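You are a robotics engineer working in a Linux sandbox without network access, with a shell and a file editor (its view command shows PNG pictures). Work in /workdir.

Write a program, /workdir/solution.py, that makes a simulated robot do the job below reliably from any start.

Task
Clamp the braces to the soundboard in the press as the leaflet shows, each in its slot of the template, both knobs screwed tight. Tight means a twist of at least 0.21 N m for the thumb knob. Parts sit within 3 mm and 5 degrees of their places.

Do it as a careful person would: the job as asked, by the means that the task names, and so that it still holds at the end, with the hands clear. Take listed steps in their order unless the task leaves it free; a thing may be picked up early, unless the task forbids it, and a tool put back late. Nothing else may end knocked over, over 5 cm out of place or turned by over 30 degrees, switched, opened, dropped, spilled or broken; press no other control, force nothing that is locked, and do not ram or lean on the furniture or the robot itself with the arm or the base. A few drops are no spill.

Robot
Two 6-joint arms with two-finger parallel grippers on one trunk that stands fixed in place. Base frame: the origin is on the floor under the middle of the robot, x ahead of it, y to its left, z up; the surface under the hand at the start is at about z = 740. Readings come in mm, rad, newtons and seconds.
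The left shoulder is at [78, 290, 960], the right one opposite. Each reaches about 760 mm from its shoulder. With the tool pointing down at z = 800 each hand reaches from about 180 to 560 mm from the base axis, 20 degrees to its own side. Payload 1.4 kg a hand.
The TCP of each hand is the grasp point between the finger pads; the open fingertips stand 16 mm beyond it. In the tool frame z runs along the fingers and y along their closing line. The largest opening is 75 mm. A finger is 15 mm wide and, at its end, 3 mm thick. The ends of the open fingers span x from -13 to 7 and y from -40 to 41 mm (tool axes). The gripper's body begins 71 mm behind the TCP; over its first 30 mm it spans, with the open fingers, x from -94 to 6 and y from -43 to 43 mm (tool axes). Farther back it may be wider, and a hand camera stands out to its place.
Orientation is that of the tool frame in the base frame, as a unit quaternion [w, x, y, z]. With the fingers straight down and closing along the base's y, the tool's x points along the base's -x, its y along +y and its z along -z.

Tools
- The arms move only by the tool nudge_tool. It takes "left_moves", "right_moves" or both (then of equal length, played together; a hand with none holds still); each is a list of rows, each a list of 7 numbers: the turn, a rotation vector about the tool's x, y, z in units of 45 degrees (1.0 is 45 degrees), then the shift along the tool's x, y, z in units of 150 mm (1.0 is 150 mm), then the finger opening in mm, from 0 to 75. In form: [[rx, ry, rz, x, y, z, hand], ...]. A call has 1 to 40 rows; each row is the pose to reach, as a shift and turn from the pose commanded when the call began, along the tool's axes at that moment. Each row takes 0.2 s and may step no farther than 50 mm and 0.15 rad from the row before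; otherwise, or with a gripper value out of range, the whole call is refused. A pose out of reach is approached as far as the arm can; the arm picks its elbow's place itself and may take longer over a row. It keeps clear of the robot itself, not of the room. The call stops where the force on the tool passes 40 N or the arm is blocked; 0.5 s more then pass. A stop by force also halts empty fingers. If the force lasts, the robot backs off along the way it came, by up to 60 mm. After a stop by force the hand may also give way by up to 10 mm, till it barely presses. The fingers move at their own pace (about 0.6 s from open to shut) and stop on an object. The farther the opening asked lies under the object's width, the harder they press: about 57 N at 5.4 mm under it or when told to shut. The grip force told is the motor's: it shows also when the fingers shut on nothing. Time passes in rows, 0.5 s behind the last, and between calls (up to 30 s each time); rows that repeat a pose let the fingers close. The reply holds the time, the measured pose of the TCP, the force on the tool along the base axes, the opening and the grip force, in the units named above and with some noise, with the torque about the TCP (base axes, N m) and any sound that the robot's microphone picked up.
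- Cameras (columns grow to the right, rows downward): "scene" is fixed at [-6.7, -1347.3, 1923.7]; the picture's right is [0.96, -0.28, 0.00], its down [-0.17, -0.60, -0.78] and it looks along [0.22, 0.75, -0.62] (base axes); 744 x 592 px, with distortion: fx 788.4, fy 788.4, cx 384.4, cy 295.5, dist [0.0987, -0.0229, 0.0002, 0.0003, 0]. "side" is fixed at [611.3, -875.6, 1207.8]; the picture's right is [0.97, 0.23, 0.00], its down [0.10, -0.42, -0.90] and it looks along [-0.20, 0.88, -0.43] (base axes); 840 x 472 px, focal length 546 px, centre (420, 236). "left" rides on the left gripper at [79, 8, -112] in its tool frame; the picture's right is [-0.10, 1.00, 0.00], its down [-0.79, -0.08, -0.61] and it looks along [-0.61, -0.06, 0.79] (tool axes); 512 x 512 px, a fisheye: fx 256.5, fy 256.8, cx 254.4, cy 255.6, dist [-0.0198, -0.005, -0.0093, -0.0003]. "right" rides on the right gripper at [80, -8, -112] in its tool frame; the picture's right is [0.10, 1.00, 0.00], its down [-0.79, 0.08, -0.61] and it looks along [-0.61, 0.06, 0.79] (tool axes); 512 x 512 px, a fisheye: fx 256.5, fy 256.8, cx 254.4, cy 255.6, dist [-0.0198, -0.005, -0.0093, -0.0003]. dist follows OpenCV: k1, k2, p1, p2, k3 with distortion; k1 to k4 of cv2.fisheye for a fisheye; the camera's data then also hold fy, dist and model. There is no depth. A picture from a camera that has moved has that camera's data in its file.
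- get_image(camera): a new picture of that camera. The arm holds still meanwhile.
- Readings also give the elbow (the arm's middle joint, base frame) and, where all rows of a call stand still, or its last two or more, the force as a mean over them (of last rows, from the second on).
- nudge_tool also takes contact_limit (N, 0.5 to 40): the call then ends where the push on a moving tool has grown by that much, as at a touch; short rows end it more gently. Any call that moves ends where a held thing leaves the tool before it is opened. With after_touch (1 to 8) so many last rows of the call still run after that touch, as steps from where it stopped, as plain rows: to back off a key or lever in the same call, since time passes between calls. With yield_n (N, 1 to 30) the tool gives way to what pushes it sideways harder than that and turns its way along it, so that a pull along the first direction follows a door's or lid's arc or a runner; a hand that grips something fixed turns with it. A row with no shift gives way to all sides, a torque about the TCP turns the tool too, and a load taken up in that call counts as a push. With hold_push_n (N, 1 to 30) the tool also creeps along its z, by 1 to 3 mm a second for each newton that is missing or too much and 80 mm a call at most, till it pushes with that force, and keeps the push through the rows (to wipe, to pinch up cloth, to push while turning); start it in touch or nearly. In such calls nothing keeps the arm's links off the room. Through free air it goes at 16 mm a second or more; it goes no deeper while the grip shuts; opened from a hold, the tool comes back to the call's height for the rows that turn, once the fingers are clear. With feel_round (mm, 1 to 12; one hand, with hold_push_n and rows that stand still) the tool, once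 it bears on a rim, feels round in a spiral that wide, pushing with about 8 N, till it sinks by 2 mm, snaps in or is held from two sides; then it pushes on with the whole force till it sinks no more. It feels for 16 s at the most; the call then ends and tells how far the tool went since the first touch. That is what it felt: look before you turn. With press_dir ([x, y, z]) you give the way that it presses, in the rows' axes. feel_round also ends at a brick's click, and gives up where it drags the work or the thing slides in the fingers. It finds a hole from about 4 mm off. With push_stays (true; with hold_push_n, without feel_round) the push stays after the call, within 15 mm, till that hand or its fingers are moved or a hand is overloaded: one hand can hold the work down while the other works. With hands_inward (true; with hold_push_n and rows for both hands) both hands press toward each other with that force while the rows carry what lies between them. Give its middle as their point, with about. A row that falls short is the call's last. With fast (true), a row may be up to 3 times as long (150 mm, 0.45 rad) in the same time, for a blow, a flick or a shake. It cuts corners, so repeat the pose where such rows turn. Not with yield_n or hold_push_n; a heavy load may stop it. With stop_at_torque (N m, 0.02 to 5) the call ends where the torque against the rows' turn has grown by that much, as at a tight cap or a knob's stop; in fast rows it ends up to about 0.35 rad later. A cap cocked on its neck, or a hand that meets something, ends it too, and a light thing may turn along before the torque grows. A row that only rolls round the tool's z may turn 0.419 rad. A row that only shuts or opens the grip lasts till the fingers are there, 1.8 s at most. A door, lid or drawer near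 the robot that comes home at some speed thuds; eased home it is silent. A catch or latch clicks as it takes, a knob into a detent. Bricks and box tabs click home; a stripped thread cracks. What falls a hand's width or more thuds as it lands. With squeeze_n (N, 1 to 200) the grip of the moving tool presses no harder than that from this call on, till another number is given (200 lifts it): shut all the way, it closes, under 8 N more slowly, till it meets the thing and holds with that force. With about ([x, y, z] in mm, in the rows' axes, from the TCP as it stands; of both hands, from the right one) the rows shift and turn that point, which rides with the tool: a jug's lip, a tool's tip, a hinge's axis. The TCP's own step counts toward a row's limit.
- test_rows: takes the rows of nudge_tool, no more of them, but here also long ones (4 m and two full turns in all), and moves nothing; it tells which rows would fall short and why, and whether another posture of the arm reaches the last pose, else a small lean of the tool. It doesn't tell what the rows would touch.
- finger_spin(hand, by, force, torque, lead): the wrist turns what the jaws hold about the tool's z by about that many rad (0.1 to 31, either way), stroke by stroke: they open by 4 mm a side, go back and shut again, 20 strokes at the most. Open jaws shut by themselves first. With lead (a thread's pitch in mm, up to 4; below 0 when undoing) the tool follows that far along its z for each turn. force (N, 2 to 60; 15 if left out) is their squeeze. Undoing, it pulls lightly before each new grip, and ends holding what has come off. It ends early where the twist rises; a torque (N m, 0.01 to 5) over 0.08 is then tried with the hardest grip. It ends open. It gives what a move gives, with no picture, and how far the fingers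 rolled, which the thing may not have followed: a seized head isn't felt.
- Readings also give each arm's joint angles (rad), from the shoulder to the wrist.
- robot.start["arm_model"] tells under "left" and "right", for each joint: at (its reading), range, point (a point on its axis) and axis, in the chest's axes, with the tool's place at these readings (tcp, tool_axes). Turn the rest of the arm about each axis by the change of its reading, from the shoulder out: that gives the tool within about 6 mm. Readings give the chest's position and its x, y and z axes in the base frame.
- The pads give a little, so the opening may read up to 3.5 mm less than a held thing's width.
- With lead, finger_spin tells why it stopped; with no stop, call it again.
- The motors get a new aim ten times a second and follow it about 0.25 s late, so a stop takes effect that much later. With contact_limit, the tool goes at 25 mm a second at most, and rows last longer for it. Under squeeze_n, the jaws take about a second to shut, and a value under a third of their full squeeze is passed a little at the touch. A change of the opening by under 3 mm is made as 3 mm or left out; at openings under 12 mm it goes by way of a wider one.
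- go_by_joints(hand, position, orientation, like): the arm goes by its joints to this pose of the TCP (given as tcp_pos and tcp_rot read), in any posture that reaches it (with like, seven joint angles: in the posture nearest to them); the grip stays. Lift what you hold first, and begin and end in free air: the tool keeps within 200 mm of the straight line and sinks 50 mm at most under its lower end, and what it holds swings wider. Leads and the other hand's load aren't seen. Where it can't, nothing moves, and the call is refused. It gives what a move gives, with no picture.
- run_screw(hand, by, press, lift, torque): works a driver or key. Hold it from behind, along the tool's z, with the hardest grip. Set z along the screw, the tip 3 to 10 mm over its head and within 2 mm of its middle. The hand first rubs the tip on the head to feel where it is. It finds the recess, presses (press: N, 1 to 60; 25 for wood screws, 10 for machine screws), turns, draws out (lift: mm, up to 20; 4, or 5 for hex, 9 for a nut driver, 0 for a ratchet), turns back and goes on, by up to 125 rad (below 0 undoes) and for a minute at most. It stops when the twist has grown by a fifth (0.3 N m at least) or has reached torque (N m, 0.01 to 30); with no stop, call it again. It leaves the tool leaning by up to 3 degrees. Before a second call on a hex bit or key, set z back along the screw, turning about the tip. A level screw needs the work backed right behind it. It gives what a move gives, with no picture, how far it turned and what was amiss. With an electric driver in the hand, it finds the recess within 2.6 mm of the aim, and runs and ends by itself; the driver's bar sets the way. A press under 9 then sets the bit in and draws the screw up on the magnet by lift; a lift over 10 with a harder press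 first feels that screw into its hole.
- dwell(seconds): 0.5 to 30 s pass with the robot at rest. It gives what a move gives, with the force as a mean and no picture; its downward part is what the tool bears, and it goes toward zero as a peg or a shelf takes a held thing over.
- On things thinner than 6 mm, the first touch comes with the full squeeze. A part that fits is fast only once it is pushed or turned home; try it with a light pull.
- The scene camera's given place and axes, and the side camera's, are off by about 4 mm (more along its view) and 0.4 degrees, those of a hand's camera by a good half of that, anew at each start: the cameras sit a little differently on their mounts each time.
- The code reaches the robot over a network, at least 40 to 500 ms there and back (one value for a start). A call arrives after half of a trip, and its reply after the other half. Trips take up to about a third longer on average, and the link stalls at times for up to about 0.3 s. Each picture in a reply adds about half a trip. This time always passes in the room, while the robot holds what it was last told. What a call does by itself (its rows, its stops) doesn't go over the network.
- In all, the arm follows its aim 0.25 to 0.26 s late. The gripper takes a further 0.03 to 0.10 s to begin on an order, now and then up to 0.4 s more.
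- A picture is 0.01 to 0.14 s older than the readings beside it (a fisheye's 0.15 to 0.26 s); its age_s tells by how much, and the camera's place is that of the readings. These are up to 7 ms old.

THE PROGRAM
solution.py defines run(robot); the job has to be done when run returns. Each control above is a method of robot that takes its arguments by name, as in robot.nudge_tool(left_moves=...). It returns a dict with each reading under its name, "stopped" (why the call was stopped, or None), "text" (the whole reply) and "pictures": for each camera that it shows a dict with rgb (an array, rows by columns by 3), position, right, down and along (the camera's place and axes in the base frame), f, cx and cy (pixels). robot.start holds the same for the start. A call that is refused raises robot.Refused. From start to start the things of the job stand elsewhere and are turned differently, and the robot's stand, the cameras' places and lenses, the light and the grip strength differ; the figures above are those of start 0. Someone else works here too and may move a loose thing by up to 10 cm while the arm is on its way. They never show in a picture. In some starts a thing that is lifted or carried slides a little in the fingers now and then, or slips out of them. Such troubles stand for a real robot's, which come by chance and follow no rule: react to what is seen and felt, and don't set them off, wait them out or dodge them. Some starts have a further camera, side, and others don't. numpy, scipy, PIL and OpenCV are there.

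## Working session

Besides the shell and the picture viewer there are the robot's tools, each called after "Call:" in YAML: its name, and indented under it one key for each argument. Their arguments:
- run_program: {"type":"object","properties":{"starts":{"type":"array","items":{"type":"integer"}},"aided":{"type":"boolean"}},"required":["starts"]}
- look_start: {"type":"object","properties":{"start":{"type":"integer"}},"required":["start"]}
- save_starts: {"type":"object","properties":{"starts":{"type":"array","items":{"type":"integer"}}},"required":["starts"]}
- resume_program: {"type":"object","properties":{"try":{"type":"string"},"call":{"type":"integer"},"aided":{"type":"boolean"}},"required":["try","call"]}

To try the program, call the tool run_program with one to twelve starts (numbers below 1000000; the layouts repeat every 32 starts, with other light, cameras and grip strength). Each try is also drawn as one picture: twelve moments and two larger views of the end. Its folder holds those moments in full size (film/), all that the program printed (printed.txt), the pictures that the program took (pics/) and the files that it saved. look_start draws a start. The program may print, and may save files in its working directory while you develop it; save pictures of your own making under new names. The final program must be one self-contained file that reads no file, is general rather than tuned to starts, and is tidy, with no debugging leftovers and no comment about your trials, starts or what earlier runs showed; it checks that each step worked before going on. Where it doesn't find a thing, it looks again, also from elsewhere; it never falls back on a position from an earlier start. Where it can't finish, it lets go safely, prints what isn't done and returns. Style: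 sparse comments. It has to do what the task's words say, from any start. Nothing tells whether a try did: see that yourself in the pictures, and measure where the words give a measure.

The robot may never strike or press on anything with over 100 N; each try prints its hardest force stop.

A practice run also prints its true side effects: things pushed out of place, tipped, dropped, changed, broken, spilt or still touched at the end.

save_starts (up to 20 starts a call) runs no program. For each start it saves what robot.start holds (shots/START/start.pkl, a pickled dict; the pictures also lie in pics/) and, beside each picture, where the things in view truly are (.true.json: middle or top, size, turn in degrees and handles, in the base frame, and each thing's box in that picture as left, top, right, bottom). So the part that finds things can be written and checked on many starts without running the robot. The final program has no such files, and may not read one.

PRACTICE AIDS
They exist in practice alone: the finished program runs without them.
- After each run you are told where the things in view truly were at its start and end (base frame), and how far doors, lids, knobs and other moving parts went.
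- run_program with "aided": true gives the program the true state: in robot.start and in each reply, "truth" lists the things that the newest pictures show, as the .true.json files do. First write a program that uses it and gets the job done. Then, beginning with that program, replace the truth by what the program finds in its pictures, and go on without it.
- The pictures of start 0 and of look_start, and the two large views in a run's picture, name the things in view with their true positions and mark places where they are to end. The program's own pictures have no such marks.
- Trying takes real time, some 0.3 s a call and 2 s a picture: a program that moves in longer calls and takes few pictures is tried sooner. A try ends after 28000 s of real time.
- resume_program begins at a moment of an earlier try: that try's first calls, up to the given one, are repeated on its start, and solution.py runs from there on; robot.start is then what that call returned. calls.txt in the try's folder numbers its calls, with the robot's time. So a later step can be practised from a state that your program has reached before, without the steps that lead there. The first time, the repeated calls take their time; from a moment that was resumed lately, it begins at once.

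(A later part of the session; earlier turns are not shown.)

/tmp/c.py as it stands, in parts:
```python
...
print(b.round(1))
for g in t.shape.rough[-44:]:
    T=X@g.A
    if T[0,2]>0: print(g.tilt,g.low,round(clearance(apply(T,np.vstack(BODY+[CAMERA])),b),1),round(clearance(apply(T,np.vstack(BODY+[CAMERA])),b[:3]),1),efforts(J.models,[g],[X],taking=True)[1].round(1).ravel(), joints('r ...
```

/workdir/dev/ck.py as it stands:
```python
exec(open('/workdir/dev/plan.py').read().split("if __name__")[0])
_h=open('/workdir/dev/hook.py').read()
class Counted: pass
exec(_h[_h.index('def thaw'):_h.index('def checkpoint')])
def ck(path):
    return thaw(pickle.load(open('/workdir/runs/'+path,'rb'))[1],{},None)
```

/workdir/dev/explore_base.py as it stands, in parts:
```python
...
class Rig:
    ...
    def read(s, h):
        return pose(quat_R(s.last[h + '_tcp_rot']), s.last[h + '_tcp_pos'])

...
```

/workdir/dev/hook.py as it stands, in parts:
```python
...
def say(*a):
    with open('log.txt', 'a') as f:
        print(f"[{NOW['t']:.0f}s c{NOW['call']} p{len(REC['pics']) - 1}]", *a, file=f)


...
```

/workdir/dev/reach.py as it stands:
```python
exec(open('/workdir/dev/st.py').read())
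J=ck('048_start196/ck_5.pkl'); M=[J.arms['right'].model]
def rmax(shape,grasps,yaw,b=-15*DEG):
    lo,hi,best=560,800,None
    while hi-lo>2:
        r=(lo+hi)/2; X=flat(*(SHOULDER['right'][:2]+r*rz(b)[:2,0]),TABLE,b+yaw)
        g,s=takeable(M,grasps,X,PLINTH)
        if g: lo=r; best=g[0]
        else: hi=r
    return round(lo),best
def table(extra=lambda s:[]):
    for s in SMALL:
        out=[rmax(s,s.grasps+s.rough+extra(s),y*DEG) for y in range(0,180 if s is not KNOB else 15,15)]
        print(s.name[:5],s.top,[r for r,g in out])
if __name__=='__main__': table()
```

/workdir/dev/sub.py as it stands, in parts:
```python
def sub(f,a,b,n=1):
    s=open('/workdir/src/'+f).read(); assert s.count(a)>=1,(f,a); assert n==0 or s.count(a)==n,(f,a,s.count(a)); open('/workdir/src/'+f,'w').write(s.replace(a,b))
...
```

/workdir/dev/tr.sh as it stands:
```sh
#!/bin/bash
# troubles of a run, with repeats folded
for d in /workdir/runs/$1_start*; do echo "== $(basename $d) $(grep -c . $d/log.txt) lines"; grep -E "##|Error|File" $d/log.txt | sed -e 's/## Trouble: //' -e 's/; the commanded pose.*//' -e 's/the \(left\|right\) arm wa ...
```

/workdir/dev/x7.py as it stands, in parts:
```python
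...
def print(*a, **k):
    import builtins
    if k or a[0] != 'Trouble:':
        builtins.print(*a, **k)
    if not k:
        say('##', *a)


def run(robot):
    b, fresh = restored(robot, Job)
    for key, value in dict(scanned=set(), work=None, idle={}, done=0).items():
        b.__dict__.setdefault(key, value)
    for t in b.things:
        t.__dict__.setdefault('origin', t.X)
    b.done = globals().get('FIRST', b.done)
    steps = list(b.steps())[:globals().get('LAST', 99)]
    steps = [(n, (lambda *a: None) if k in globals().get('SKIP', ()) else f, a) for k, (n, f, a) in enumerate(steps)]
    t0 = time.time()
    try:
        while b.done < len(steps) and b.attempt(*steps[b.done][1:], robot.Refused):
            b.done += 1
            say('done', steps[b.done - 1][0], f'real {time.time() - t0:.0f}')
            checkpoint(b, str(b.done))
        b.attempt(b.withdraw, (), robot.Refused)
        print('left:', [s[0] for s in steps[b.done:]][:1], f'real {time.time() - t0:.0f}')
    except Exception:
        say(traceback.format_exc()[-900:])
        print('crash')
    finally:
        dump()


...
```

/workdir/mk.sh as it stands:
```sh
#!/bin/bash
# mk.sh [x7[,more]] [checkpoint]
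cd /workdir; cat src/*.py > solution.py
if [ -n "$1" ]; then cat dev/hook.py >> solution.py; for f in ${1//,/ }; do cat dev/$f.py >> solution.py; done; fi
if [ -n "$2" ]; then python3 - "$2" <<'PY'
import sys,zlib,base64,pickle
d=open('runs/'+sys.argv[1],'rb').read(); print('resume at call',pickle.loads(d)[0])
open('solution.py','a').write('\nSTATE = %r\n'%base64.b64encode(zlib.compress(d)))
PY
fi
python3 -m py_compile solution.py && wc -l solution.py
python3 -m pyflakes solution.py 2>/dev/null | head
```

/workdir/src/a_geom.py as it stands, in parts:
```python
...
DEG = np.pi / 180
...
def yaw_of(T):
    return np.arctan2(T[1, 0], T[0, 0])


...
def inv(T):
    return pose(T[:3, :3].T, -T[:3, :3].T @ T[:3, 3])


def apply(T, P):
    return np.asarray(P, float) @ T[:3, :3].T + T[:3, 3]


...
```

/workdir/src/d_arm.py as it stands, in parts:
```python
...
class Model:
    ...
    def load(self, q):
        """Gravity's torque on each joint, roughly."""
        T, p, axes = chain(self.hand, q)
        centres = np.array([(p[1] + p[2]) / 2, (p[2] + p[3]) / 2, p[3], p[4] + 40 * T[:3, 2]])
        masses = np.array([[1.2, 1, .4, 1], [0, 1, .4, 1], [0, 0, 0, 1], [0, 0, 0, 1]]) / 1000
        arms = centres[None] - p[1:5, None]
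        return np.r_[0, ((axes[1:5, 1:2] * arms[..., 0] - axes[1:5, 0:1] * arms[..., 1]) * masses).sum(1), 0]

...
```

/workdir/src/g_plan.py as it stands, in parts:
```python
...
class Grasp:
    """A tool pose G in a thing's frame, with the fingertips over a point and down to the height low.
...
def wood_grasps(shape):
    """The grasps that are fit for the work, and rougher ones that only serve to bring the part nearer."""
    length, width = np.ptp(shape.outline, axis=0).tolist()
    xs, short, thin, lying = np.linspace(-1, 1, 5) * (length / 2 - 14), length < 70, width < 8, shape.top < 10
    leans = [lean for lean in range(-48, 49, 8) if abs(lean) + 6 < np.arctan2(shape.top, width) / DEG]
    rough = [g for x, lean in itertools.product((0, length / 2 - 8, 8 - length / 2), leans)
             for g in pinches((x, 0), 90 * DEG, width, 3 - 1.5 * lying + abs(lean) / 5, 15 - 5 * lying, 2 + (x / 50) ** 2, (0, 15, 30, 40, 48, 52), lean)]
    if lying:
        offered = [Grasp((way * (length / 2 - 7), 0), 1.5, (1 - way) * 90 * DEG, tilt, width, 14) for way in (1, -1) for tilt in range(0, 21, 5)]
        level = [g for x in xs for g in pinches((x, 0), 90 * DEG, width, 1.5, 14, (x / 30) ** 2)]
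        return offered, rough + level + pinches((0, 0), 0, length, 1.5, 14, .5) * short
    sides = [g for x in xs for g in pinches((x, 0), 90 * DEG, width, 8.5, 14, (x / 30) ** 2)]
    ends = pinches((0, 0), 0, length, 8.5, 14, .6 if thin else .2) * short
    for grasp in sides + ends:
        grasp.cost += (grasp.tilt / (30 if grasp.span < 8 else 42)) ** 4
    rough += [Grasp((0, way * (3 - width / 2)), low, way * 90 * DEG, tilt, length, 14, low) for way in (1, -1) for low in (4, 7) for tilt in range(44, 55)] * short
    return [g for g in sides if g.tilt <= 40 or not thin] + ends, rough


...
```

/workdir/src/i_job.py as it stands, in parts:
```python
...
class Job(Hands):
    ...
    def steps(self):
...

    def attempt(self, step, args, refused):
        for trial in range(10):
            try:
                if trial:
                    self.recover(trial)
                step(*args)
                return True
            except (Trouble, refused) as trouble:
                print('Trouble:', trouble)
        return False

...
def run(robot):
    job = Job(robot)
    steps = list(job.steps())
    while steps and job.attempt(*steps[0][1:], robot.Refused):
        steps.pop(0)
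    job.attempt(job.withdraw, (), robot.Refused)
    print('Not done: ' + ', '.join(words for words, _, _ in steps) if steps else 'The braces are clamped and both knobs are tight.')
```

```bash
cd /workdir && cat > /tmp/e.py <<'E'
exec(open('dev/sub.py').read())
sub('g_plan.py',"""    rough += [Grasp((0, way * (3 - width / 2)), low, way * 90 * DEG, tilt, length, 14, low) for way in (1, -1) for low in (4, 7) for tilt in range(44, 55)] * short
""","""    for way, low, skew, tilt in itertools.product((1, -1), (4, 7), (0, 12, -12), range(46, 55, 2)):
        if length + abs(skew) < 70:
            rough.append(Grasp((0, way * (3 - width / 2 + abs(skew) / 4)), low, (way * 90 + skew) * DEG, tilt, length + abs(skew) / 10, 14, 2 + low / 4))
""")
E
python3 /tmp/e.py; python3 dev/reach.py; sed -i 's/^print(b.round.*//; s/rough\[-44:\]/rough[-60:]/; s/print(g.tilt,g.low,round(clea/print(round(yaw_of(T)\/DEG),g.tilt,g.low,round(clea/' /tmp/c.py;  python3 /tmp/c.py | tail -48
```

```text
knob 17 [712]
cross 16 [742, 764, 779, 779, 761, 740, 725, 740, 761, 779, 781, 764]
fan b 16 [731, 755, 772, 772, 757, 738, 725, 738, 757, 772, 772, 755]
tail  16 [718, 731, 732, 721, 704, 714, 718, 714, 704, 719, 732, 731]
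cross 9 [742, 748, 740, 718, 676, 622, 601, 622, 674, 716, 740, 748]
fan b 7 [731, 738, 732, 710, 676, 693, 699, 693, 676, 710, 731, 738]
117 212 [ 753.9 -243.6  740.5] 94 0.86
442 [ 0.1  8.2 20.7] [ 0.1 10.  15.6  0.1  3.5 23.2] 49.425353964553054
443 [ 0.4  6.  25.8] [ 0.4  7.6 20.7  0.5  1.2 28.4] 50.24170473783845
444 [ 1.6  6.7 17. ] [ 1.6  8.4 11.9  1.6  1.9 19.6] 50.09240080415936
445 [ 1.2  3.1 23.3] [ 1.1  4.7 18.2  1.2 -1.6 25.9] 50.79983643743894
446 [ 0.5  1.3 28.1] [ 0.5  2.9 23.   0.5 -3.4 30.8] 51.08890512499555
447 [-0.6  6.5 15.9] [-0.7  8.2 10.8 -0.6  1.7 18.4] 49.678772569876315
448 [-0.1  6.  16.3] [-0.1  7.7 11.2 -0.1  1.3 18.8] 49.80514418294508
<__main__.Move object at 0x7f404f322270>
5.578364295634379 54 7 [ 0.    2.   12.22] 41.2
50 8.5 [ 0.   0.  13.6] 40.0 3.9 6.0
50 4 [0.  2.  9.1] 41.2 4.7 6.6
52 4 [0.  2.  9.2] 41.2 4.9 3.2
54 4 [0.  2.  9.2] 41.2 5.0 1.9
48 7 [ 0.   5.  12.1] 40.0 5.3 8.2
50 7 [ 0.   2.  12.1] 41.2 5.5 6.7
52 7 [ 0.   2.  12.2] 41.2 5.6 3.1
54 7 [ 0.   2.  12.2] 41.2 5.8 1.9
-177 46 4 9.1 30.6 [inf] -3.4
-177 48 4 3.2 25.5 [8.] 3.8
-177 50 4 -0.3 20.4 [3.4] 10.7
-177 52 4 -0.6 15.3 [2.] 17.4
-177 54 4 -1.1 9.6 [1.3] 23.8
-165 46 4 14.8 30.5 [inf] -9.0
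-165 48 4 11.2 25.4 [inf] -1.9
-165 50 4 10.0 20.4 [6.6] 4.9
-165 52 4 9.9 15.3 [3.2] 11.5
-165 54 4 9.5 9.5 [1.9] 17.8
171 46 4 10.5 30.6 [inf] -10.4
171 48 4 5.5 25.6 [inf] -3.3
171 50 4 2.5 20.5 [8.2] 3.5
171 52 4 2.1 15.4 [3.7] 10.0
171 54 4 1.8 9.7 [2.1] 16.2
-177 46 7 12.0 33.6 [inf] -3.4
-177 48 7 6.2 28.5 [8.2] 3.8
-177 50 7 0.3 23.4 [3.4] 10.8
-177 52 7 -0.6 18.3 [1.9] 17.5
-177 54 7 -1.1 12.6 [1.3] 23.9
-165 46 7 17.0 33.5 [inf] -9.0
-165 48 7 12.7 28.4 [inf] -1.9
-165 50 7 10.2 23.4 [6.7] 5.0
-165 52 7 9.9 18.3 [3.1] 11.6
-165 54 7 9.9 12.5 [1.9] 17.9
171 46 7 13.2 33.6 [inf] -10.4
171 48 7 7.8 28.6 [inf] -3.3
171 50 7 3.1 23.5 [8.3] 3.5
171 52 7 2.1 18.4 [3.6] 10.1
171 54 7 1.8 12.7 [2.1] 16.3
```

```bash
cd /workdir && cat > /tmp/e.py <<'E'
exec(open('dev/sub.py').read())
sub('i_job.py',"def attempt(self, step, args, refused):","def attempt(self, step, args=()):")
sub('i_job.py',"except (Trouble, refused) as trouble:","except Exception as trouble:  # whatever went wrong, the hand has to be freed")
sub('i_job.py',"job.attempt(*steps[0][1:], robot.Refused)","job.attempt(*steps[0][1:])")
sub('i_job.py',"job.attempt(job.withdraw, (), robot.Refused)","job.attempt(job.withdraw)")
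s=open('dev/x7.py').read()
s=s.replace("b.attempt(*steps[b.done][1:], robot.Refused)","b.attempt(*steps[b.done][1:])").replace("b.attempt(b.withdraw, (), robot.Refused)","b.attempt(b.withdraw)")
s=s.replace("""        say('##', *a)
""","""        say('##', *a)
        if a[0] == 'Trouble:' and not isinstance(a[1], Trouble):
            say('## Error', traceback.format_exc()[-700:])
""")
open('dev/x7.py','w').write(s)
E
python3 /tmp/e.py; grep -n "attempt" dev/x14.py; ./mk.sh x7
```

```text
39:def attempt14(self, step, args, refused):
54:Job.attempt = attempt14
2271 solution.py
```

Call:
run_program:
  starts: [192,196,216,217,226,227,230,231,233,234,236,238]

```text
start 192: the program ran to its end; ended at 1745 s after 865 calls; force stops 0; side effects: none; picture: runs/049_start192/film.png
truly, at the start (base frame, mm): spruce soundboard middle [378.0, 399.0, 765.0], turned 180.0 degrees; orange template middle [404.0, -168.0, 767.0], turned 180.0 degrees; cross brace middle [244.0, -252.0, 748.0], turned 46.0 degrees; cross brace middle [316.0, -332.0, 752.0], turned 1.0 degrees; tail block middle [695.0, -230.0, 748.0], turned -65.0 degrees; fan brace middle [593.0, -402.0, 748.0], turned -176.0 degrees; fan brace middle [487.0, -389.0, 748.0], turned -176.0 degrees; fan brace middle [611.0, -182.0, 748.0], turned 98.0 degrees; clear caul middle [306.0, 104.0, 757.0], turned -91.0 degrees; thumb knob middle [599.0, 425.0, 748.0], turned -78.0 degrees; thumb knob middle [520.0, 572.0, 748.0], turned 87.0 degrees; brace holder middle [409.0, -309.0, 743.0], turned -89.0 degrees; press base middle [485.0, 90.0, 774.0], turned -90.0 degrees; template rest middle [389.0, -168.0, 752.0], turned -90.0 degrees; soundboard rest middle [363.0, 399.0, 752.0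], turned -90.0 degrees
truly, at the end (base frame, mm): spruce soundboard middle [485.0, 89.0, 765.0], turned -90.0 degrees; orange template middle [486.0, 90.0, 770.0], turned -90.0 degrees; cross brace middle [485.0, 178.0, 774.0], turned -180.0 degrees; cross brace middle [485.0, 100.0, 774.0], turned -180.0 degrees; tail block middle [485.0, -10.0, 774.0], turned 0.0 degrees; fan brace middle [451.0, 45.0, 774.0], turned -97.0 degrees; fan brace middle [519.0, 45.0, 774.0], turned -83.0 degrees; fan brace middle [485.0, 45.0, 774.0], turned 90.0 degrees; clear caul middle [486.0, 89.0, 799.0], turned -90.0 degrees; thumb knob middle [485.0, 221.0, 801.0], turned -135.0 degrees; thumb knob middle [485.0, -41.0, 801.0], turned -13.0 degrees; soundboard rest middle [363.0, 399.0, 752.0], turned -90.0 degrees; brace holder middle [409.0, -309.0, 743.0], turned -88.0 degrees; template rest middle [389.0, -168.0, 752.0], turned -90.0 degrees
left: [] real 1388

start 196: the program ran to its end; ended at 1797 s after 933 calls; force stops 0; side effects: none; picture: runs/049_start196/film.png
truly, at the start (base frame, mm): spruce soundboard middle [567.0, 320.0, 765.0], turned -176.0 degrees; orange template middle [510.0, -219.0, 767.0], turned 180.0 degrees; cross brace middle [472.0, -457.0, 748.0], turned -96.0 degrees; cross brace middle [398.0, -472.0, 748.0], turned 100.0 degrees; tail block middle [751.0, -240.0, 748.0], turned 97.0 degrees; fan brace middle [544.0, -301.0, 748.0], turned -5.0 degrees; fan brace middle [550.0, -456.0, 748.0], turned -107.0 degrees; fan brace middle [683.0, -476.0, 748.0], turned 21.0 degrees; clear caul middle [390.0, 33.0, 757.0], turned -86.0 degrees; thumb knob middle [402.0, 511.0, 748.0], turned 130.0 degrees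; thumb knob middle [529.0, 460.0, 748.0], turned -121.0 degrees; brace holder middle [504.0, -352.0, 743.0], turned -90.0 degrees; press base middle [585.0, 40.0, 774.0], turned -90.0 degrees; soundboard rest middle [552.0, 319.0, 752.0], turned -86.0 degrees; template rest middle [495.0, -218.0, 752.0], turned -90.0 degrees
truly, at the end (base frame, mm): spruce soundboard middle [568.0, 44.0, 765.0], turned -84.0 degrees; orange template middle [568.0, 44.0, 770.0], turned -84.0 degrees; cross brace middle [557.0, 132.0, 774.0], turned -174.0 degrees; cross brace middle [566.0, 54.0, 774.0], turned 6.0 degrees; tail block middle [579.0, -55.0, 774.0], turned 6.0 degrees; fan brace middle [572.0, 0.0, 774.0], turned -84.0 degrees; fan brace middle [606.0, 4.0, 774.0], turned -77.0 degrees; fan brace middle [539.0, -5.0, 774.0], turned 89.0 degrees; clear caul middle [568.0, 43.0, 799.0], turned -84.0 degrees; thumb knob middle [553.0, 174.0, 801.0], turned 66.0 degrees; thumb knob middle [582.0, -86.0, 801.0], turned 158.0 degrees; brace holder middle [504.0, -352.0, 743.0], turned -90.0 degrees; soundboard rest middle [552.0, 319.0, 752.0], turned -86.0 degrees; template rest middle [495.0, -218.0, 752.0], turned -90.0 degrees
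left: [] real 1488

start 216: the program ran to its end; ended at 1701 s after 869 calls; force stops 0; side effects: none; picture: runs/049_start216/film.png
truly, at the start (base frame, mm): spruce soundboard middle [462.0, 227.0, 765.0], turned 173.0 degrees; orange template middle [450.0, -332.0, 767.0], turned -172.0 degrees; cross brace middle [391.0, -580.0, 748.0], turned -98.0 degrees; cross brace middle [323.0, -564.0, 748.0], turned -77.0 degrees; tail block middle [527.0, -567.0, 748.0], turned 69.0 degrees; fan brace middle [532.0, -254.0, 748.0], turned 4.0 degrees; fan brace middle [425.0, -506.0, 748.0], turned -13.0 degrees; fan brace middle [602.0, -517.0, 743.0], turned 160.0 degrees; clear caul middle [363.0, -71.0, 757.0], turned -93.0 degrees; thumb knob middle [353.0, 389.0, 748.0], turned 43.0 degrees; thumb knob middle [605.0, 424.0, 748.0], turned 150.0 degrees; soundboard rest middle [447.0, 229.0, 752.0], turned -97.0 degrees; brace holder middle [454.0, -452.0, 743.0], turned -90.0 degrees; template rest middle [435.0, -334.0, 752.0], turned -82.0 degrees
truly, at the end (base frame, mm): spruce soundboard middle [535.0, -61.0, 765.0], turned -90.0 degrees; orange template middle [535.0, -60.0, 770.0], turned -90.0 degrees; cross brace middle [535.0, -50.0, 774.0], turned 0.0 degrees; cross brace middle [535.0, 28.0, 774.0], turned 0.0 degrees; tail block middle [535.0, -159.0, 774.0], turned 180.0 degrees; fan brace middle [534.0, -104.0, 774.0], turned 90.0 degrees; fan brace middle [568.0, -104.0, 774.0], turned 97.0 degrees; fan brace middle [500.0, -104.0, 774.0], turned -97.0 degrees; clear caul middle [534.0, -60.0, 799.0], turned -90.0 degrees; thumb knob middle [535.0, 71.0, 801.0], turned -32.0 degrees; thumb knob middle [534.0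, -191.0, 801.0], turned -56.0 degrees; brace holder middle [454.0, -452.0, 743.0], turned -90.0 degrees; template rest middle [435.0, -334.0, 752.0], turned -82.0 degrees; soundboard rest middle [447.0, 229.0, 752.0], turned -97.0 degrees
left: [] real 1345

start 217: the program ran to its end; ended at 1040 s after 564 calls; force stops 0; side effects: none; picture: runs/049_start217/film.png
truly, at the start (base frame, mm): spruce soundboard middle [401.0, 191.0, 765.0], turned 170.0 degrees; orange template middle [460.0, -369.0, 767.0], turned 180.0 degrees; cross brace middle [307.0, -328.0, 748.0], turned 149.0 degrees; cross brace middle [668.0, -577.0, 748.0], turned 80.0 degrees; tail block middle [474.0, -575.0, 748.0], turned 136.0 degrees; fan brace middle [425.0, -644.0, 748.0], turned 49.0 degrees; fan brace middle [637.0, -337.0, 748.0], turned 77.0 degrees; fan brace middle [388.0, -450.0, 748.0], turned 11.0 degrees; clear caul middle [374.0, -119.0, 757.0], turned -91.0 degrees; thumb knob middle [284.0, -118.0, 748.0], turned 97.0 degrees; thumb knob middle [574.0, 346.0, 748.0], turned -125.0 degrees; soundboard rest middle [386.0, 193.0, 752.0], turned -100.0 degrees; brace holder middle [454.0, -502.0, 743.0], turned -90.0 degrees; template rest middle [445.0, -368.0, 752.0], turned -90.0 degrees; press base middle [535.0, -110.0, 774.0], turned -90.0 degrees
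truly, at the end (base frame, mm): spruce soundboard middle [535.0, -110.0, 765.0], turned -90.0 degrees; orange template middle [535.0, -110.0, 770.0], turned -90.0 degrees; cross brace middle [535.0, -21.0, 774.0], turned 180.0 degrees; cross brace middle [673.0, -579.0, 744.0], turned 77.0 degrees; tail block middle [474.0, -575.0, 748.0], turned 136.0 degrees; fan brace middle [425.0, -644.0, 748.0], turned 49.0 degrees; fan brace middle [637.0, -337.0, 748.0], turned 77.0 degrees; fan brace middle [388.0, -450.0, 748.0], turned 11.0 degrees; clear caul middle [374.0, -119.0, 757.0], turned -91.0 degrees; thumb knob middle [284.0, -118.0, 748.0], turned 97.0 degrees; thumb knob middle [574.0, 346.0, 748.0], turned -125.0 degrees; brace holder middle [454.0, -502.0, 743.0], turned -90.0 degrees; template rest middle [445.0, -368.0, 752.0], turned -90.0 degrees; soundboard rest middle [383.0, 194.0, 752.0], turned -100.0 degrees
left: ['cross brace 2'] real 741

start 226: the program ran to its end; ended at 1550 s after 743 calls; force stops 0; side effects: none; picture: runs/049_start226/film.png
truly, at the start (base frame, mm): spruce soundboard middle [343.0, 318.0, 765.0], turned 178.0 degrees; orange template middle [410.0, -219.0, 767.0], turned 180.0 degrees; cross brace middle [622.0, -290.0, 748.0], turned 20.0 degrees; cross brace middle [237.0, -64.0, 748.0], turned 93.0 degrees; tail block middle [284.0, -465.0, 748.0], turned 162.0 degrees; fan brace middle [498.0, -524.0, 748.0], turned -139.0 degrees; fan brace middle [422.0, -455.0, 748.0], turned -165.0 degrees; fan brace middle [483.0, -299.0, 748.0], turned -177.0 degrees; clear caul middle [319.0, 37.0, 757.0], turned -87.0 degrees; thumb knob middle [578.0, 394.0, 748.0], turned -170.0 degrees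; thumb knob middle [471.0, 542.0, 748.0], turned 97.0 degrees; brace holder middle [404.0, -352.0, 743.0], turned -90.0 degrees; press base middle [485.0, 40.0, 774.0], turned -90.0 degrees; soundboard rest middle [328.0, 319.0, 752.0], turned -92.0 degrees; template rest middle [395.0, -218.0, 752.0], turned -90.0 degrees
truly, at the end (base frame, mm): spruce soundboard middle [484.0, 39.0, 765.0], turned -90.0 degrees; orange template middle [485.0, 40.0, 770.0], turned -90.0 degrees; cross brace middle [484.0, 50.0, 774.0], turned 0.0 degrees; cross brace middle [485.0, 128.0, 774.0], turned -180.0 degrees; tail block middle [483.0, -59.0, 774.0], turned 0.0 degrees; fan brace middle [450.0, -5.0, 774.0], turned -97.0 degrees; fan brace middle [518.0, -5.0, 774.0], turned -83.0 degrees; fan brace middle [484.0, -5.0, 774.0], turned -90.0 degrees; clear caul middle [485.0, 40.0, 799.0], turned -90.0 degrees; thumb knob middle [484.0, -91.0, 801.0], turned 109.0 degrees; thumb knob middle [485.0, 171.0, 801.0], turned 15.0 degrees; soundboard rest middle [329.0, 319.0, 752.0], turned -92.0 degrees; brace holder middle [404.0, -352.0, 743.0], turned -90.0 degrees; template rest middle [395.0, -218.0, 752.0], turned -90.0 degrees
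left: [] real 1307

start 227: the program ran to its end; ended at 1683 s after 884 calls; force stops 0; side effects: none; picture: runs/049_start227/film.png
truly, at the start (base frame, mm): spruce soundboard middle [548.0, 189.0, 765.0], turned -176.0 degrees; orange template middle [460.0, -369.0, 767.0], turned 180.0 degrees; cross brace middle [393.0, -644.0, 748.0], turned -123.0 degrees; cross brace middle [307.0, -350.0, 748.0], turned 102.0 degrees; tail block middle [275.0, -480.0, 748.0], turned -100.0 degrees; fan brace middle [679.0, -385.0, 748.0], turned 24.0 degrees; fan brace middle [520.0, -441.0, 748.0], turned -7.0 degrees; fan brace middle [605.0, -583.0, 748.0], turned -141.0 degrees; clear caul middle [352.0, -107.0, 757.0], turned -89.0 degrees; thumb knob middle [315.0, 230.0, 748.0], turned 57.0 degrees; thumb knob middle [352.0, 366.0, 748.0], turned 32.0 degrees; template rest middle [445.0, -368.0, 752.0], turned -90.0 degrees; brace holder middle [454.0, -502.0, 743.0], turned -90.0 degrees; press base middle [535.0, -110.0, 774.0], turned -90.0 degrees; soundboard rest middle [533.0, 188.0, 752.0], turned -86.0 degrees
truly, at the end (base frame, mm): spruce soundboard middle [535.0, -110.0, 765.0], turned -90.0 degrees; orange template middle [535.0, -110.0, 770.0], turned -90.0 degrees; cross brace middle [534.0, -99.0, 774.0], turned 0.0 degrees; cross brace middle [535.0, -22.0, 774.0], turned -180.0 degrees; tail block middle [534.0, -209.0, 774.0], turned 0.0 degrees; fan brace middle [500.0, -155.0, 774.0], turned 83.0 degrees; fan brace middle [568.0, -155.0, 774.0], turned 97.0 degrees; fan brace middle [534.0, -154.0, 774.0], turned -90.0 degrees; clear caul middle [534.0, -110.0, 799.0], turned 90.0 degrees; thumb knob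 middle [535.0, 21.0, 801.0], turned 54.0 degrees; thumb knob middle [535.0, -241.0, 801.0], turned 122.0 degrees; brace holder middle [454.0, -502.0, 743.0], turned -90.0 degrees; template rest middle [445.0, -368.0, 752.0], turned -90.0 degrees
left: [] real 1405

start 230: the program ran to its end; ended at 1486 s after 768 calls; force stops 0; side effects: none; picture: runs/049_start230/film.png
truly, at the start (base frame, mm): spruce soundboard middle [438.0, 359.0, 765.0], turned -176.0 degrees; orange template middle [458.0, -205.0, 767.0], turned -180.0 degrees; cross brace middle [273.0, -393.0, 748.0], turned -93.0 degrees; cross brace middle [493.0, -447.0, 748.0], turned -123.0 degrees; tail block middle [659.0, -368.0, 748.0], turned -90.0 degrees; fan brace middle [321.0, -272.0, 748.0], turned 43.0 degrees; fan brace middle [410.0, -444.0, 748.0], turned 131.0 degrees; fan brace middle [654.0, -187.0, 748.0], turned 86.0 degrees; clear caul middle [364.0, 50.0, 757.0], turned -89.0 degrees; thumb knob middle [380.0, 250.0, 748.0], turned 3.0 degrees; thumb knob middle [578.0, 403.0, 748.0], turned 66.0 degrees; template rest middle [443.0, -205.0, 752.0], turned -90.0 degrees; brace holder middle [454.0, -352.0, 743.0], turned -90.0 degrees; press base middle [535.0, 40.0, 774.0], turned -90.0 degrees; soundboard rest middle [423.0, 358.0, 752.0], turned -86.0 degrees
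truly, at the end (base frame, mm): spruce soundboard middle [535.0, 40.0, 765.0], turned -90.0 degrees; orange template middle [535.0, 40.0, 770.0], turned -90.0 degrees; cross brace middle [534.0, 50.0, 774.0], turned 0.0 degrees; cross brace middle [535.0, 128.0, 774.0], turned -1.0 degrees; tail block middle [533.0, -60.0, 774.0], turned 0.0 degrees; fan brace middle [568.0, -5.0, 774.0], turned 97.0 degrees; fan brace middle [534.0, -5.0, 774.0], turned 90.0 degrees; fan brace middle [500.0, -5.0, 774.0], turned 82.0 degrees; clear caul middle [535.0, 39.0, 799.0], turned -90.0 degrees; thumb knob middle [535.0, 171.0, 801.0], turned -12.0 degrees; thumb knob middle [534.0, -91.0, 801.0], turned -5.0 degrees; soundboard rest middle [424.0, 358.0, 752.0], turned -86.0 degrees; brace holder middle [454.0, -352.0, 743.0], turned -90.0 degrees; template rest middle [443.0, -205.0, 752.0], turned -90.0 degrees
left: [] real 1259

start 231: the program ran to its end; ended at 1542 s after 808 calls; force stops 0; side effects: none; picture: runs/049_start231/film.png
truly, at the start (base frame, mm): spruce soundboard middle [410.0, 215.0, 765.0], turned 180.0 degrees; orange template middle [401.0, -320.0, 767.0], turned 180.0 degrees; cross brace middle [422.0, -544.0, 748.0], turned 22.0 degrees; cross brace middle [286.0, -556.0, 748.0], turned 74.0 degrees; tail block middle [611.0, -569.0, 748.0], turned 1.0 degrees; fan brace middle [361.0, -399.0, 748.0], turned 1.0 degrees; fan brace middle [221.0, -357.0, 748.0], turned -80.0 degrees; fan brace middle [661.0, -408.0, 748.0], turned 12.0 degrees; clear caul middle [311.0, -80.0, 757.0], turned -93.0 degrees; thumb knob middle [427.0, 336.0, 748.0], turned 78.0 degrees; thumb knob middle [436.0, 466.0, 748.0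], turned -67.0 degrees; template rest middle [386.0, -319.0, 752.0], turned -90.0 degrees; brace holder middle [404.0, -452.0, 743.0], turned -90.0 degrees; press base middle [485.0, -60.0, 774.0], turned -90.0 degrees; soundboard rest middle [395.0, 215.0, 752.0], turned -90.0 degrees
truly, at the end (base frame, mm): spruce soundboard middle [484.0, -61.0, 765.0], turned -90.0 degrees; orange template middle [485.0, -60.0, 770.0], turned -90.0 degrees; cross brace middle [484.0, -50.0, 774.0], turned 0.0 degrees; cross brace middle [485.0, 28.0, 774.0], turned 180.0 degrees; tail block middle [485.0, -159.0, 774.0], turned 0.0 degrees; fan brace middle [518.0, -105.0, 774.0], turned -83.0 degrees; fan brace middle [450.0, -104.0, 774.0], turned 83.0 degrees; fan brace middle [484.0, -104.0, 774.0], turned 90.0 degrees; clear caul middle [484.0, -60.0, 799.0], turned -90.0 degrees; thumb knob middle [485.0, 71.0, 801.0], turned 22.0 degrees; thumb knob middle [484.0, -191.0, 801.0], turned 175.0 degrees; brace holder middle [404.0, -452.0, 743.0], turned -90.0 degrees; template rest middle [386.0, -319.0, 752.0], turned -90.0 degrees; soundboard rest middle [396.0, 215.0, 752.0], turned -89.0 degrees
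left: [] real 1256

start 233: the program ran to its end; ended at 1450 s after 773 calls; force stops 0; side effects: none; picture: runs/049_start233/film.png
truly, at the start (base frame, mm): spruce soundboard middle [478.0, 330.0, 765.0], turned 176.0 degrees; orange template middle [460.0, -219.0, 767.0], turned 180.0 degrees; cross brace middle [308.0, -213.0, 748.0], turned -40.0 degrees; cross brace middle [509.0, -295.0, 748.0], turned -167.0 degrees; tail block middle [418.0, -481.0, 748.0], turned -163.0 degrees; fan brace middle [623.0, -160.0, 748.0], turned -37.0 degrees; fan brace middle [645.0, -456.0, 748.0], turned 174.0 degrees; fan brace middle [662.0, -342.0, 748.0], turned -114.0 degrees; clear caul middle [343.0, 25.0, 757.0], turned -88.0 degrees; thumb knob middle [517.0, 487.0, 748.0], turned 131.0 degrees; thumb knob middle [293.0, 242.0, 748.0], turned 99.0 degrees; soundboard rest middle [463.0, 331.0, 752.0], turned -94.0 degrees; brace holder middle [454.0, -352.0, 743.0], turned -90.0 degrees; template rest middle [445.0, -218.0, 752.0], turned -90.0 degrees
truly, at the end (base frame, mm): spruce soundboard middle [535.0, 39.0, 765.0], turned -90.0 degrees; orange template middle [535.0, 39.0, 770.0], turned -90.0 degrees; cross brace middle [535.0, 128.0, 774.0], turned 0.0 degrees; cross brace middle [534.0, 50.0, 774.0], turned 180.0 degrees; tail block middle [534.0, -61.0, 774.0], turned 179.0 degrees; fan brace middle [569.0, -5.0, 774.0], turned -83.0 degrees; fan brace middle [501.0, -6.0, 774.0], turned -97.0 degrees; fan brace middle [534.0, -5.0, 774.0], turned -91.0 degrees; clear caul middle [534.0, 40.0, 799.0], turned -90.0 degrees; thumb knob middle [535.0, -91.0, 801.0], turned 48.0 degrees; thumb knob middle [535.0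, 171.0, 801.0], turned 122.0 degrees; brace holder middle [454.0, -352.0, 743.0], turned -90.0 degrees; soundboard rest middle [464.0, 331.0, 752.0], turned -94.0 degrees; template rest middle [445.0, -218.0, 752.0], turned -90.0 degrees
left: [] real 1199

start 234: the program ran to its end; ended at 1506 s after 748 calls; force stops 0; side effects: none; picture: runs/049_start234/film.png
truly, at the start (base frame, mm): spruce soundboard middle [362.0, 376.0, 765.0], turned -179.0 degrees; orange template middle [444.0, -159.0, 767.0], turned -179.0 degrees; cross brace middle [309.0, -428.0, 748.0], turned -77.0 degrees; cross brace middle [272.0, -201.0, 748.0], turned -97.0 degrees; tail block middle [632.0, -276.0, 748.0], turned 113.0 degrees; fan brace middle [398.0, -400.0, 748.0], turned -17.0 degrees; fan brace middle [534.0, -443.0, 748.0], turned -98.0 degrees; fan brace middle [591.0, -396.0, 748.0], turned 113.0 degrees; clear caul middle [311.0, 97.0, 757.0], turned -89.0 degrees; thumb knob middle [541.0, 569.0, 748.0], turned -124.0 degrees; thumb knob middle [442.0, 620.0, 748.0], turned -137.0 degrees; press base middle [485.0, 90.0, 774.0], turned -90.0 degrees; brace holder middle [404.0, -302.0, 743.0], turned -90.0 degrees; soundboard rest middle [347.0, 375.0, 752.0], turned -89.0 degrees; template rest middle [429.0, -159.0, 752.0], turned -89.0 degrees
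truly, at the end (base frame, mm): spruce soundboard middle [485.0, 90.0, 765.0], turned -90.0 degrees; orange template middle [485.0, 90.0, 770.0], turned -90.0 degrees; cross brace middle [485.0, 101.0, 774.0], turned 0.0 degrees; cross brace middle [484.0, 179.0, 774.0], turned 0.0 degrees; tail block middle [485.0, -9.0, 774.0], turned 180.0 degrees; fan brace middle [484.0, 46.0, 774.0], turned 89.0 degrees; fan brace middle [518.0, 46.0, 774.0], turned -84.0 degrees; fan brace middle [450.0, 46.0, 774.0], turned -98.0 degrees; clear caul middle [485.0, 90.0, 799.0], turned -90.0 degrees; thumb knob middle [485.0, -41.0, 801.0], turned 136.0 degrees; thumb knob middle [485.0, 221.0, 801.0], turned 147.0 degrees; soundboard rest middle [347.0, 375.0, 752.0], turned -89.0 degrees; brace holder middle [404.0, -302.0, 743.0], turned -90.0 degrees; template rest middle [429.0, -159.0, 752.0], turned -89.0 degrees
left: [] real 1176

start 236: the program ran to its end; ended at 1392 s after 763 calls; force stops 0; side effects: none; picture: runs/049_start236/film.png
truly, at the start (base frame, mm): spruce soundboard middle [394.0, 212.0, 765.0], turned 179.0 degrees; orange template middle [410.0, -318.0, 767.0], turned -180.0 degrees; cross brace middle [287.0, -243.0, 748.0], turned -5.0 degrees; cross brace middle [707.0, -437.0, 748.0], turned 103.0 degrees; tail block middle [509.0, -562.0, 748.0], turned -67.0 degrees; fan brace middle [417.0, -530.0, 748.0], turned 152.0 degrees; fan brace middle [261.0, -361.0, 748.0], turned -103.0 degrees; fan brace middle [561.0, -409.0, 748.0], turned -24.0 degrees; clear caul middle [314.0, -55.0, 757.0], turned -93.0 degrees; thumb knob middle [477.0, 412.0, 748.0], turned 31.0 degrees; thumb knob middle [542.0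, 199.0, 748.0], turned 21.0 degrees; soundboard rest middle [379.0, 212.0, 752.0], turned -91.0 degrees; press base middle [485.0, -60.0, 774.0], turned -90.0 degrees; brace holder middle [404.0, -452.0, 743.0], turned -90.0 degrees; template rest middle [395.0, -318.0, 752.0], turned -90.0 degrees
truly, at the end (base frame, mm): spruce soundboard middle [485.0, -60.0, 765.0], turned -90.0 degrees; orange template middle [484.0, -59.0, 770.0], turned -90.0 degrees; cross brace middle [484.0, 29.0, 774.0], turned -180.0 degrees; cross brace middle [484.0, -49.0, 774.0], turned -180.0 degrees; tail block middle [485.0, -159.0, 774.0], turned 0.0 degrees; fan brace middle [484.0, -104.0, 774.0], turned -90.0 degrees; fan brace middle [518.0, -104.0, 774.0], turned -83.0 degrees; fan brace middle [450.0, -104.0, 774.0], turned 83.0 degrees; clear caul middle [484.0, -59.0, 799.0], turned -90.0 degrees; thumb knob middle [484.0, 71.0, 801.0], turned -32.0 degrees; thumb knob middle [484.0, -191.0, 801.0], turned -43.0 degrees; brace holder middle [404.0, -452.0, 743.0], turned -90.0 degrees; template rest middle [395.0, -318.0, 752.0], turned -90.0 degrees; soundboard rest middle [380.0, 212.0, 752.0], turned -90.0 degrees
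left: [] real 1180

start 238: the program ran to its end; ended at 1417 s after 774 calls; force stops 0; side effects: none; picture: runs/049_start238/film.png
truly, at the start (base frame, mm): spruce soundboard middle [438.0, 317.0, 765.0], turned -178.0 degrees; orange template middle [467.0, -208.0, 767.0], turned 177.0 degrees; cross brace middle [293.0, -211.0, 748.0], turned -73.0 degrees; cross brace middle [294.0, -466.0, 748.0], turned 90.0 degrees; tail block middle [646.0, -404.0, 748.0], turned -39.0 degrees; fan brace middle [479.0, -548.0, 748.0], turned -60.0 degrees; fan brace middle [699.0, -333.0, 748.0], turned -162.0 degrees; fan brace middle [391.0, -441.0, 748.0], turned -177.0 degrees; clear caul middle [326.0, 41.0, 757.0], turned -90.0 degrees; thumb knob middle [553.0, 434.0, 748.0], turned -162.0 degrees; thumb knob middle [618.0, 501.0, 748.0], turned 32.0 degrees; brace holder middle [454.0, -352.0, 743.0], turned -90.0 degrees; press base middle [535.0, 40.0, 774.0], turned -90.0 degrees; soundboard rest middle [423.0, 316.0, 752.0], turned -88.0 degrees; template rest middle [452.0, -206.0, 752.0], turned -93.0 degrees
truly, at the end (base frame, mm): spruce soundboard middle [534.0, 40.0, 765.0], turned -90.0 degrees; orange template middle [535.0, 40.0, 770.0], turned -90.0 degrees; cross brace middle [535.0, 129.0, 774.0], turned 0.0 degrees; cross brace middle [533.0, 51.0, 774.0], turned 180.0 degrees; tail block middle [534.0, -60.0, 774.0], turned 0.0 degrees; fan brace middle [533.0, -4.0, 774.0], turned -90.0 degrees; fan brace middle [499.0, -4.0, 774.0], turned -97.0 degrees; fan brace middle [568.0, -4.0, 774.0], turned -83.0 degrees; clear caul middle [534.0, 40.0, 799.0], turned -90.0 degrees; thumb knob middle [535.0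, 171.0, 801.0], turned 150.0 degrees; thumb knob middle [533.0, -91.0, 801.0], turned 164.0 degrees; soundboard rest middle [424.0, 316.0, 752.0], turned -87.0 degrees; brace holder middle [454.0, -352.0, 743.0], turned -90.0 degrees; template rest middle [452.0, -206.0, 752.0], turned -93.0 degrees
left: [] real 1181
```

```bash
cd /workdir; dev/tr.sh 049; grep -vE "keys|mend|rub|scan .*\[\]|patch" runs/049_start217/log.txt | sed -n '20,60p' | cut -c1-190
```

```text
== 049_start192 218 lines
  [952s c508 p144] the knob is not where it was
  [1744s c865 p170] ## left: [] real 1388
== 049_start196 234 lines
  [284s c158 p55] the cross brace is not where it was
  [706s c386 p111] the tail block is not where it was (+1)
  [1797s c933 p184] ## left: [] real 1488
== 049_start216 203 lines
  [290s c162 p52] the fingers missed the cross brace
  [1701s c869 p158] ## left: [] real 1345
== 049_start217 147 lines
  [169s c88 p24] stopped in row 34 (left hand): the held thing left the tool
  [413s c223 p64] stopped in row 1 (right hand): the held thing left the tool
  [431s c232 p67] the cross brace cannot be reached (+8)
  [1040s c564 p211] ## left: ['cross brace 2'] real 741
== 049_start226 182 lines
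  [1499s c716 p139] stopped in row 5 (left hand): the held thing left the tool
  [1550s c743 p142] ## left: [] real 1307
== 049_start227 204 lines
  [151s c81 p22] stopped in row 8 (left hand): the held thing left the tool
  [1683s c884 p159] ## left: [] real 1405
== 049_start230 183 lines
  [1486s c768 p141] ## left: [] real 1259
== 049_start231 200 lines
  [1542s c808 p157] ## left: [] real 1256
== 049_start233 191 lines
  [1450s c773 p147] ## left: [] real 1199
== 049_start234 184 lines
  [576s c313 p97] the tail block is not where it was
  [1506s c748 p144] ## left: [] real 1176
== 049_start236 188 lines
  [1392s c763 p145] ## left: [] real 1180
== 049_start238 187 lines
  [1416s c774 p144] ## left: [] real 1181
[292s c161 p51] scan [488. 254.] ['knob17@568,353 0.78']
[292s c161 p51] done finding the small parts real 266
[300s c164 p52] scan [ 269. -323.] ['cros16@304,-329 0.92']
[315s c172 p54] took @306,-329 lean 0 cross brace right tilt 5 [ 0.    0.   10.93] span 9.0 width 7.9 calls 8
[330s c179 p54] put [ -0.    -0.    -1.75 292.   -24.   740.  ]
[344s c188 p56] took @289,-28 lean 0 cross brace right tilt 30 [ 0.    0.   12.73] span 9.0 width 7.7 calls 9
[356s c195 p58]    sound [-0.    0.01  0.26]
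[378s c210 p62] proud cross brace 0.1 [0.93, 0.95] []
[378s c210 p62] done cross brace 1 real 333
[383s c212 p63] scan [ 518. -515.] ['cros16@668,-575 0.91']
[413s c223 p64] ## Trouble: the right arm was stopped: stopped in row 1 (right hand): the held thing left the tool; the commanded pose is now the measured one
[425s c228 p65] press [ 532.24 -108.07] 90.3 [0.88] []
[429s c230 p66] scan [ 479. -495.] ['cros9@673,-577 0.88']
[429s c230 p66] again cross brace [  -0.01    0.      1.4   666.61 -576.91  742.12] []
[431s c232 p67] scan [ 521. -513.] ['cros9@673,-578 0.91']
[431s c232 p67] ## Trouble: the cross brace cannot be reached
[446s c237 p68] press [ 532.28 -108.84] 90.2 [0.89] []
[450s c239 p69] scan [ 487. -496.] ['cros9@674,-578 0.88']
[499s c270 p84] again cross brace [  -0.01    0.      1.36  672.61 -577.58  742.34] []
[506s c273 p85] scan [ 526. -507.] ['cros9@671,-581 0.90']
[506s c273 p85] ## Trouble: the cross brace cannot be reached
[520s c278 p86] press [ 532.64 -108.6 ] 90.3 [0.89] []
[524s c280 p87] scan [ 484. -498.] ['cros9@673,-578 0.88']
[574s c311 p102] again cross brace [  -0.01    0.      1.36  670.87 -580.84  742.28] []
[580s c314 p103] scan [ 527. -507.] ['cros9@671,-582 0.91']
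[580s c314 p103] ## Trouble: the cross brace cannot be reached
[595s c319 p104] press [ 532.25 -109.26] 90.3 [0.89] []
[599s c321 p105] scan [ 484. -497.] ['cros9@673,-578 0.88']
[647s c352 p120] again cross brace [  -0.01    0.      1.35  670.59 -581.58  742.37] []
[654s c355 p121] scan [ 527. -508.] ['cros9@671,-582 0.90']
[654s c355 p121] ## Trouble: the cross brace cannot be reached
[669s c360 p122] press [ 532.73 -108.78] 90.3 [0.89] []
[673s c362 p123] scan [ 487. -499.] ['cros9@674,-578 0.88']
[722s c393 p138] again cross brace [  -0.01    0.      1.36  670.98 -581.54  742.57] []
[729s c396 p139] scan [ 526. -506.] ['cros9@670,-581 0.91']
[729s c396 p139] ## Trouble: the cross brace cannot be reached
[744s c401 p140] press [ 532.28 -108.81] 90.3 [0.89] []
[748s c403 p141] scan [ 481. -497.] ['cros9@674,-578 0.88']
[796s c434 p156] again cross brace [  -0.      0.      1.35  670.32 -581.44  742.02] []
[803s c437 p157] scan [ 524. -507.] ['cros9@670,-582 0.91']
[803s c437 p157] ## Trouble: the cross brace cannot be reached
```

```bash
cd /workdir && cat > /tmp/c.py <<'E'
exec(open('/workdir/dev/st.py').read())
R,get=load('049_start217')
m=R['pics'][64]; X=m['T']@m['fits'][-1]['C']; print(X[:3,3],yaw_of(X)/DEG,m['fits'][-1]['share'])
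for c in R['calls']:
    if 213<=c[7]<=224:
        T=inv(X)@c[8]; print(c[7],round(c[1],1),apply(T,[2,0,14]).round(1),'z',T[:3,2].round(2),'y',T[:3,1].round(2),'w',round(c[4],1),np.round(c[5]),(c[2]/DEG).round(1))
print()
R,get=load('049_start216')
m=R['pics'][52]; X=m['T']@m['fits'][-1]['C']; print(X[:3,3],yaw_of(X)/DEG,m['fits'][-1]['share'])
for c in R['calls']:
    if 154<=c[7]<=163:
        T=inv(X)@c[8]; print(c[7],round(c[1],1),apply(T,[2,0,14]).round(1),'z',T[:3,2].round(2),'y',T[:3,1].round(2),'w',round(c[4],1),np.round(c[5]),(c[2]/DEG).round(1))
E
python3 /tmp/c.py; grep -E "took.*lean [1-9]" runs/049_*/log.txt | cut -c6-150; grep -A6 "missed the cross" runs/049_start216/log.txt | cut -c1-160;  grep -B5 -A3 "left the tool" runs/049_start226/log.txt | cut -c1-160
```

```text
[ 666.61 -576.91  742.12] 79.9406637885028 0.8390804597701149
213 389.5 [37.9 -0.3 69.9] z [-0.49 -0.47 -0.74] y [ 0.02 -0.85  0.53] w 49.7 [-4.  0. -1.] [-18.6  67.4  44.9  31.  114.4  81.3]
215 393.4 [34.1 -0.6 21.8] z [-0.51 -0.46 -0.73] y [ 0.   -0.85  0.53] w 23.8 [-0.  0. -1.] [-18.6  71.5  48.3  23.3 115.6  82.2]
216 396.1 [35.6  1.3 20.3] z [-0.5  -0.46 -0.73] y [ 0.   -0.85  0.53] w 23.8 [-1.  0. -0.] [-18.6  71.5  48.2  24.  115.2  82.2]
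217 398.8 [36.9  1.2 20.1] z [-0.5  -0.46 -0.73] y [ 0.02 -0.85  0.52] w 23.8 [ 4. -1.  0.] [-18.5  71.4  48.4  23.7 115.   81.5]
218 401.5 [35.  -0.6 25.4] z [-0.51 -0.46 -0.72] y [ 0.01 -0.85  0.53] w 23.8 [-3.  2.  0.] [-18.5  71.   48.6  23.3 115.8  81.6]
219 403.8 [35.   0.5 25. ] z [-0.51 -0.46 -0.73] y [ 0.   -0.85  0.53] w 23.8 [3. 0. 0.] [-18.5  70.9  48.6  23.8 115.6  82.4]
220 406.8 [35.2 -2.5 16. ] z [-0.5  -0.47 -0.73] y [ 0.   -0.84  0.54] w 23.8 [ 2.  0. -1.] [-18.6  72.1  48.6  21.9 115.1  82.4]
221 409.1 [37.2  0.3 13.9] z [-0.5  -0.46 -0.73] y [ 0.   -0.85  0.53] w 23.8 [ 2. -0. -0.] [-18.5  72.1  48.6  22.8 115.   82.4]
222 411.4 [35.2  1.1 14.1] z [-0.51 -0.46 -0.73] y [ 0.01 -0.85  0.53] w 23.8 [ 3. -2. -1.] [-18.5  72.1  48.6  22.8 115.7  82. ]
223 413.1 [33.9 -1.2 18.7] z [-0.51 -0.46 -0.72] y [ 0.01 -0.84  0.54] w 0.0 [-0.  0.  1.] [-18.5  71.8  48.6  22.4 115.8  82. ]
224 414.4 [33.7 -1.1 18.8] z [-0.51 -0.46 -0.72] y [ 0.01 -0.84  0.54] w 7.9 [-0.  0.  0.] [-18.5  71.8  48.6  22.4 115.9  82. ]

[ 317.06 -569.41  742.66] 102.47098858655623 1.0
154 278.6 [16.4  1.2 23. ] z [-0.49  0.   -0.87] y [ 0. -1. -0.] w 23.0 [ 0. -0. -0.] [-40.7  22.5 130.6   0.6 106.2  34.5]
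155 280.0 [15.6  1.2 24.2] z [-0.5   0.   -0.87] y [-0. -1. -0.] w 23.0 [ 2. -1. -1.] [-40.8  22.3 130.6   0.6 106.2  34.6]
156 281.5 [12.8 -1.5 25. ] z [-0.5  -0.01 -0.86] y [-0.   -1.    0.01] w 23.0 [ 2. -1. -1.] [-40.8  22.4 130.6  -0.3 106.   34.6]
157 282.9 [13.4 -1.  24.6] z [-0.5  -0.01 -0.87] y [-0.   -1.    0.01] w 23.0 [ 2. -1.  0.] [-40.8  22.4 130.6  -0.1 106.   34.6]
158 284.4 [14.2 -0.5 24.4] z [-0.5  -0.   -0.87] y [-0.   -1.    0.01] w 23.0 [ 1. -1. -0.] [-40.8  22.4 130.7  -0.  106.   34.6]
159 286.1 [16.2  1.7 12.2] z [-0.5   0.   -0.87] y [-0. -1. -0.] w 23.0 [ 0. -1.  0.] [-40.8  24.4 131.5  -2.5 106.3  34.5]
160 287.6 [14.2 -0.5 12.8] z [-0.5  -0.01 -0.86] y [ 0.   -1.    0.01] w 23.0 [ 1.  0. -0.] [-40.8  24.4 131.5  -3.2 106.   34.5]
161 288.7 [14.5 -1.  12.9] z [-0.5  -0.01 -0.86] y [ 0.   -1.    0.01] w 0.0 [ 1. -0. -1.] [-40.7  24.4 131.5  -3.2 106.   34.5]
162 289.7 [14.5 -1.1 12.9] z [-0.5  -0.01 -0.86] y [ 0.   -1.    0.01] w 23.0 [-0.  1.  1.] [-40.7  24.4 131.5  -3.2 106.   34.5]
163 291.0 [14.5 -1.1 13. ] z [-0.5  -0.01 -0.86] y [ 0.   -1.    0.01] w 30.9 [0. 1. 0.] [-40.7  24.4 131.5  -3.2 106.   34.5]
049_start231/log.txt:[609s c342 p103] took @225,-356 lean 8 fan brace right tilt 0 [0.  0.  6.6] span 7.0 width 6.0 calls 10
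049_start236/log.txt:[355s c210 p65] took @697,-422 lean 24 cross brace right tilt 40 [36.    0.   12.55] span 9.0 width 7.7 calls 7
[290s c162 p52] ## Trouble: the fingers missed the cross brace
[299s c167 p53] press [533.67 -63.19] 89.6 [0.89] []
[303s c169 p54] scan [ 280. -535.] ['cros16@293,-618 0.79']
[303s c169 p54] again cross brace [  -0.01    0.      1.79  317.06 -569.41  742.66] []
[306s c171 p55] scan [ 270. -592.] ['cros16@292,-617 0.88']
[320s c180 p57] took @288,-599 lean 0 cross brace right tilt 30 [15.    0.   12.73] span 9.0 width 7.8 calls 9
[329s c184 p58]    keys [-0.76  0.19  5.4  -0.75  0.61  4.13] shares [0.7, 0.44, 0.37, 0.52, 0.96]
[1401s c667 p137]    stroke right 10 117 -63 most 0.04 idle 0.07 calls 16
[1440s c686 p137]    stroke right 10 117 -63 most 0.02 idle 0.07 calls 16
[1452s c693 p137]    stroke right 10 117 -63 most 0.34 idle 0.08 calls 5
[1458s c696 p138] proud knob 0.2 [0.99, 0.71] []
[1458s c696 p138] done tightening the right knob real 1228
[1499s c716 p139] ## Trouble: the left arm was stopped: stopped in row 5 (left hand): the held thing left the tool; the commanded pose is now the measured one
[1507s c721 p140] press [481.29  43.1 ] 90.5 [0.96] []
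[1538s c737 p141]    stroke left 10 73 -107 most 0.37 idle 0.08 calls 12
[1544s c740 p142] proud knob 0.7 [0.95, 0.71] []
```

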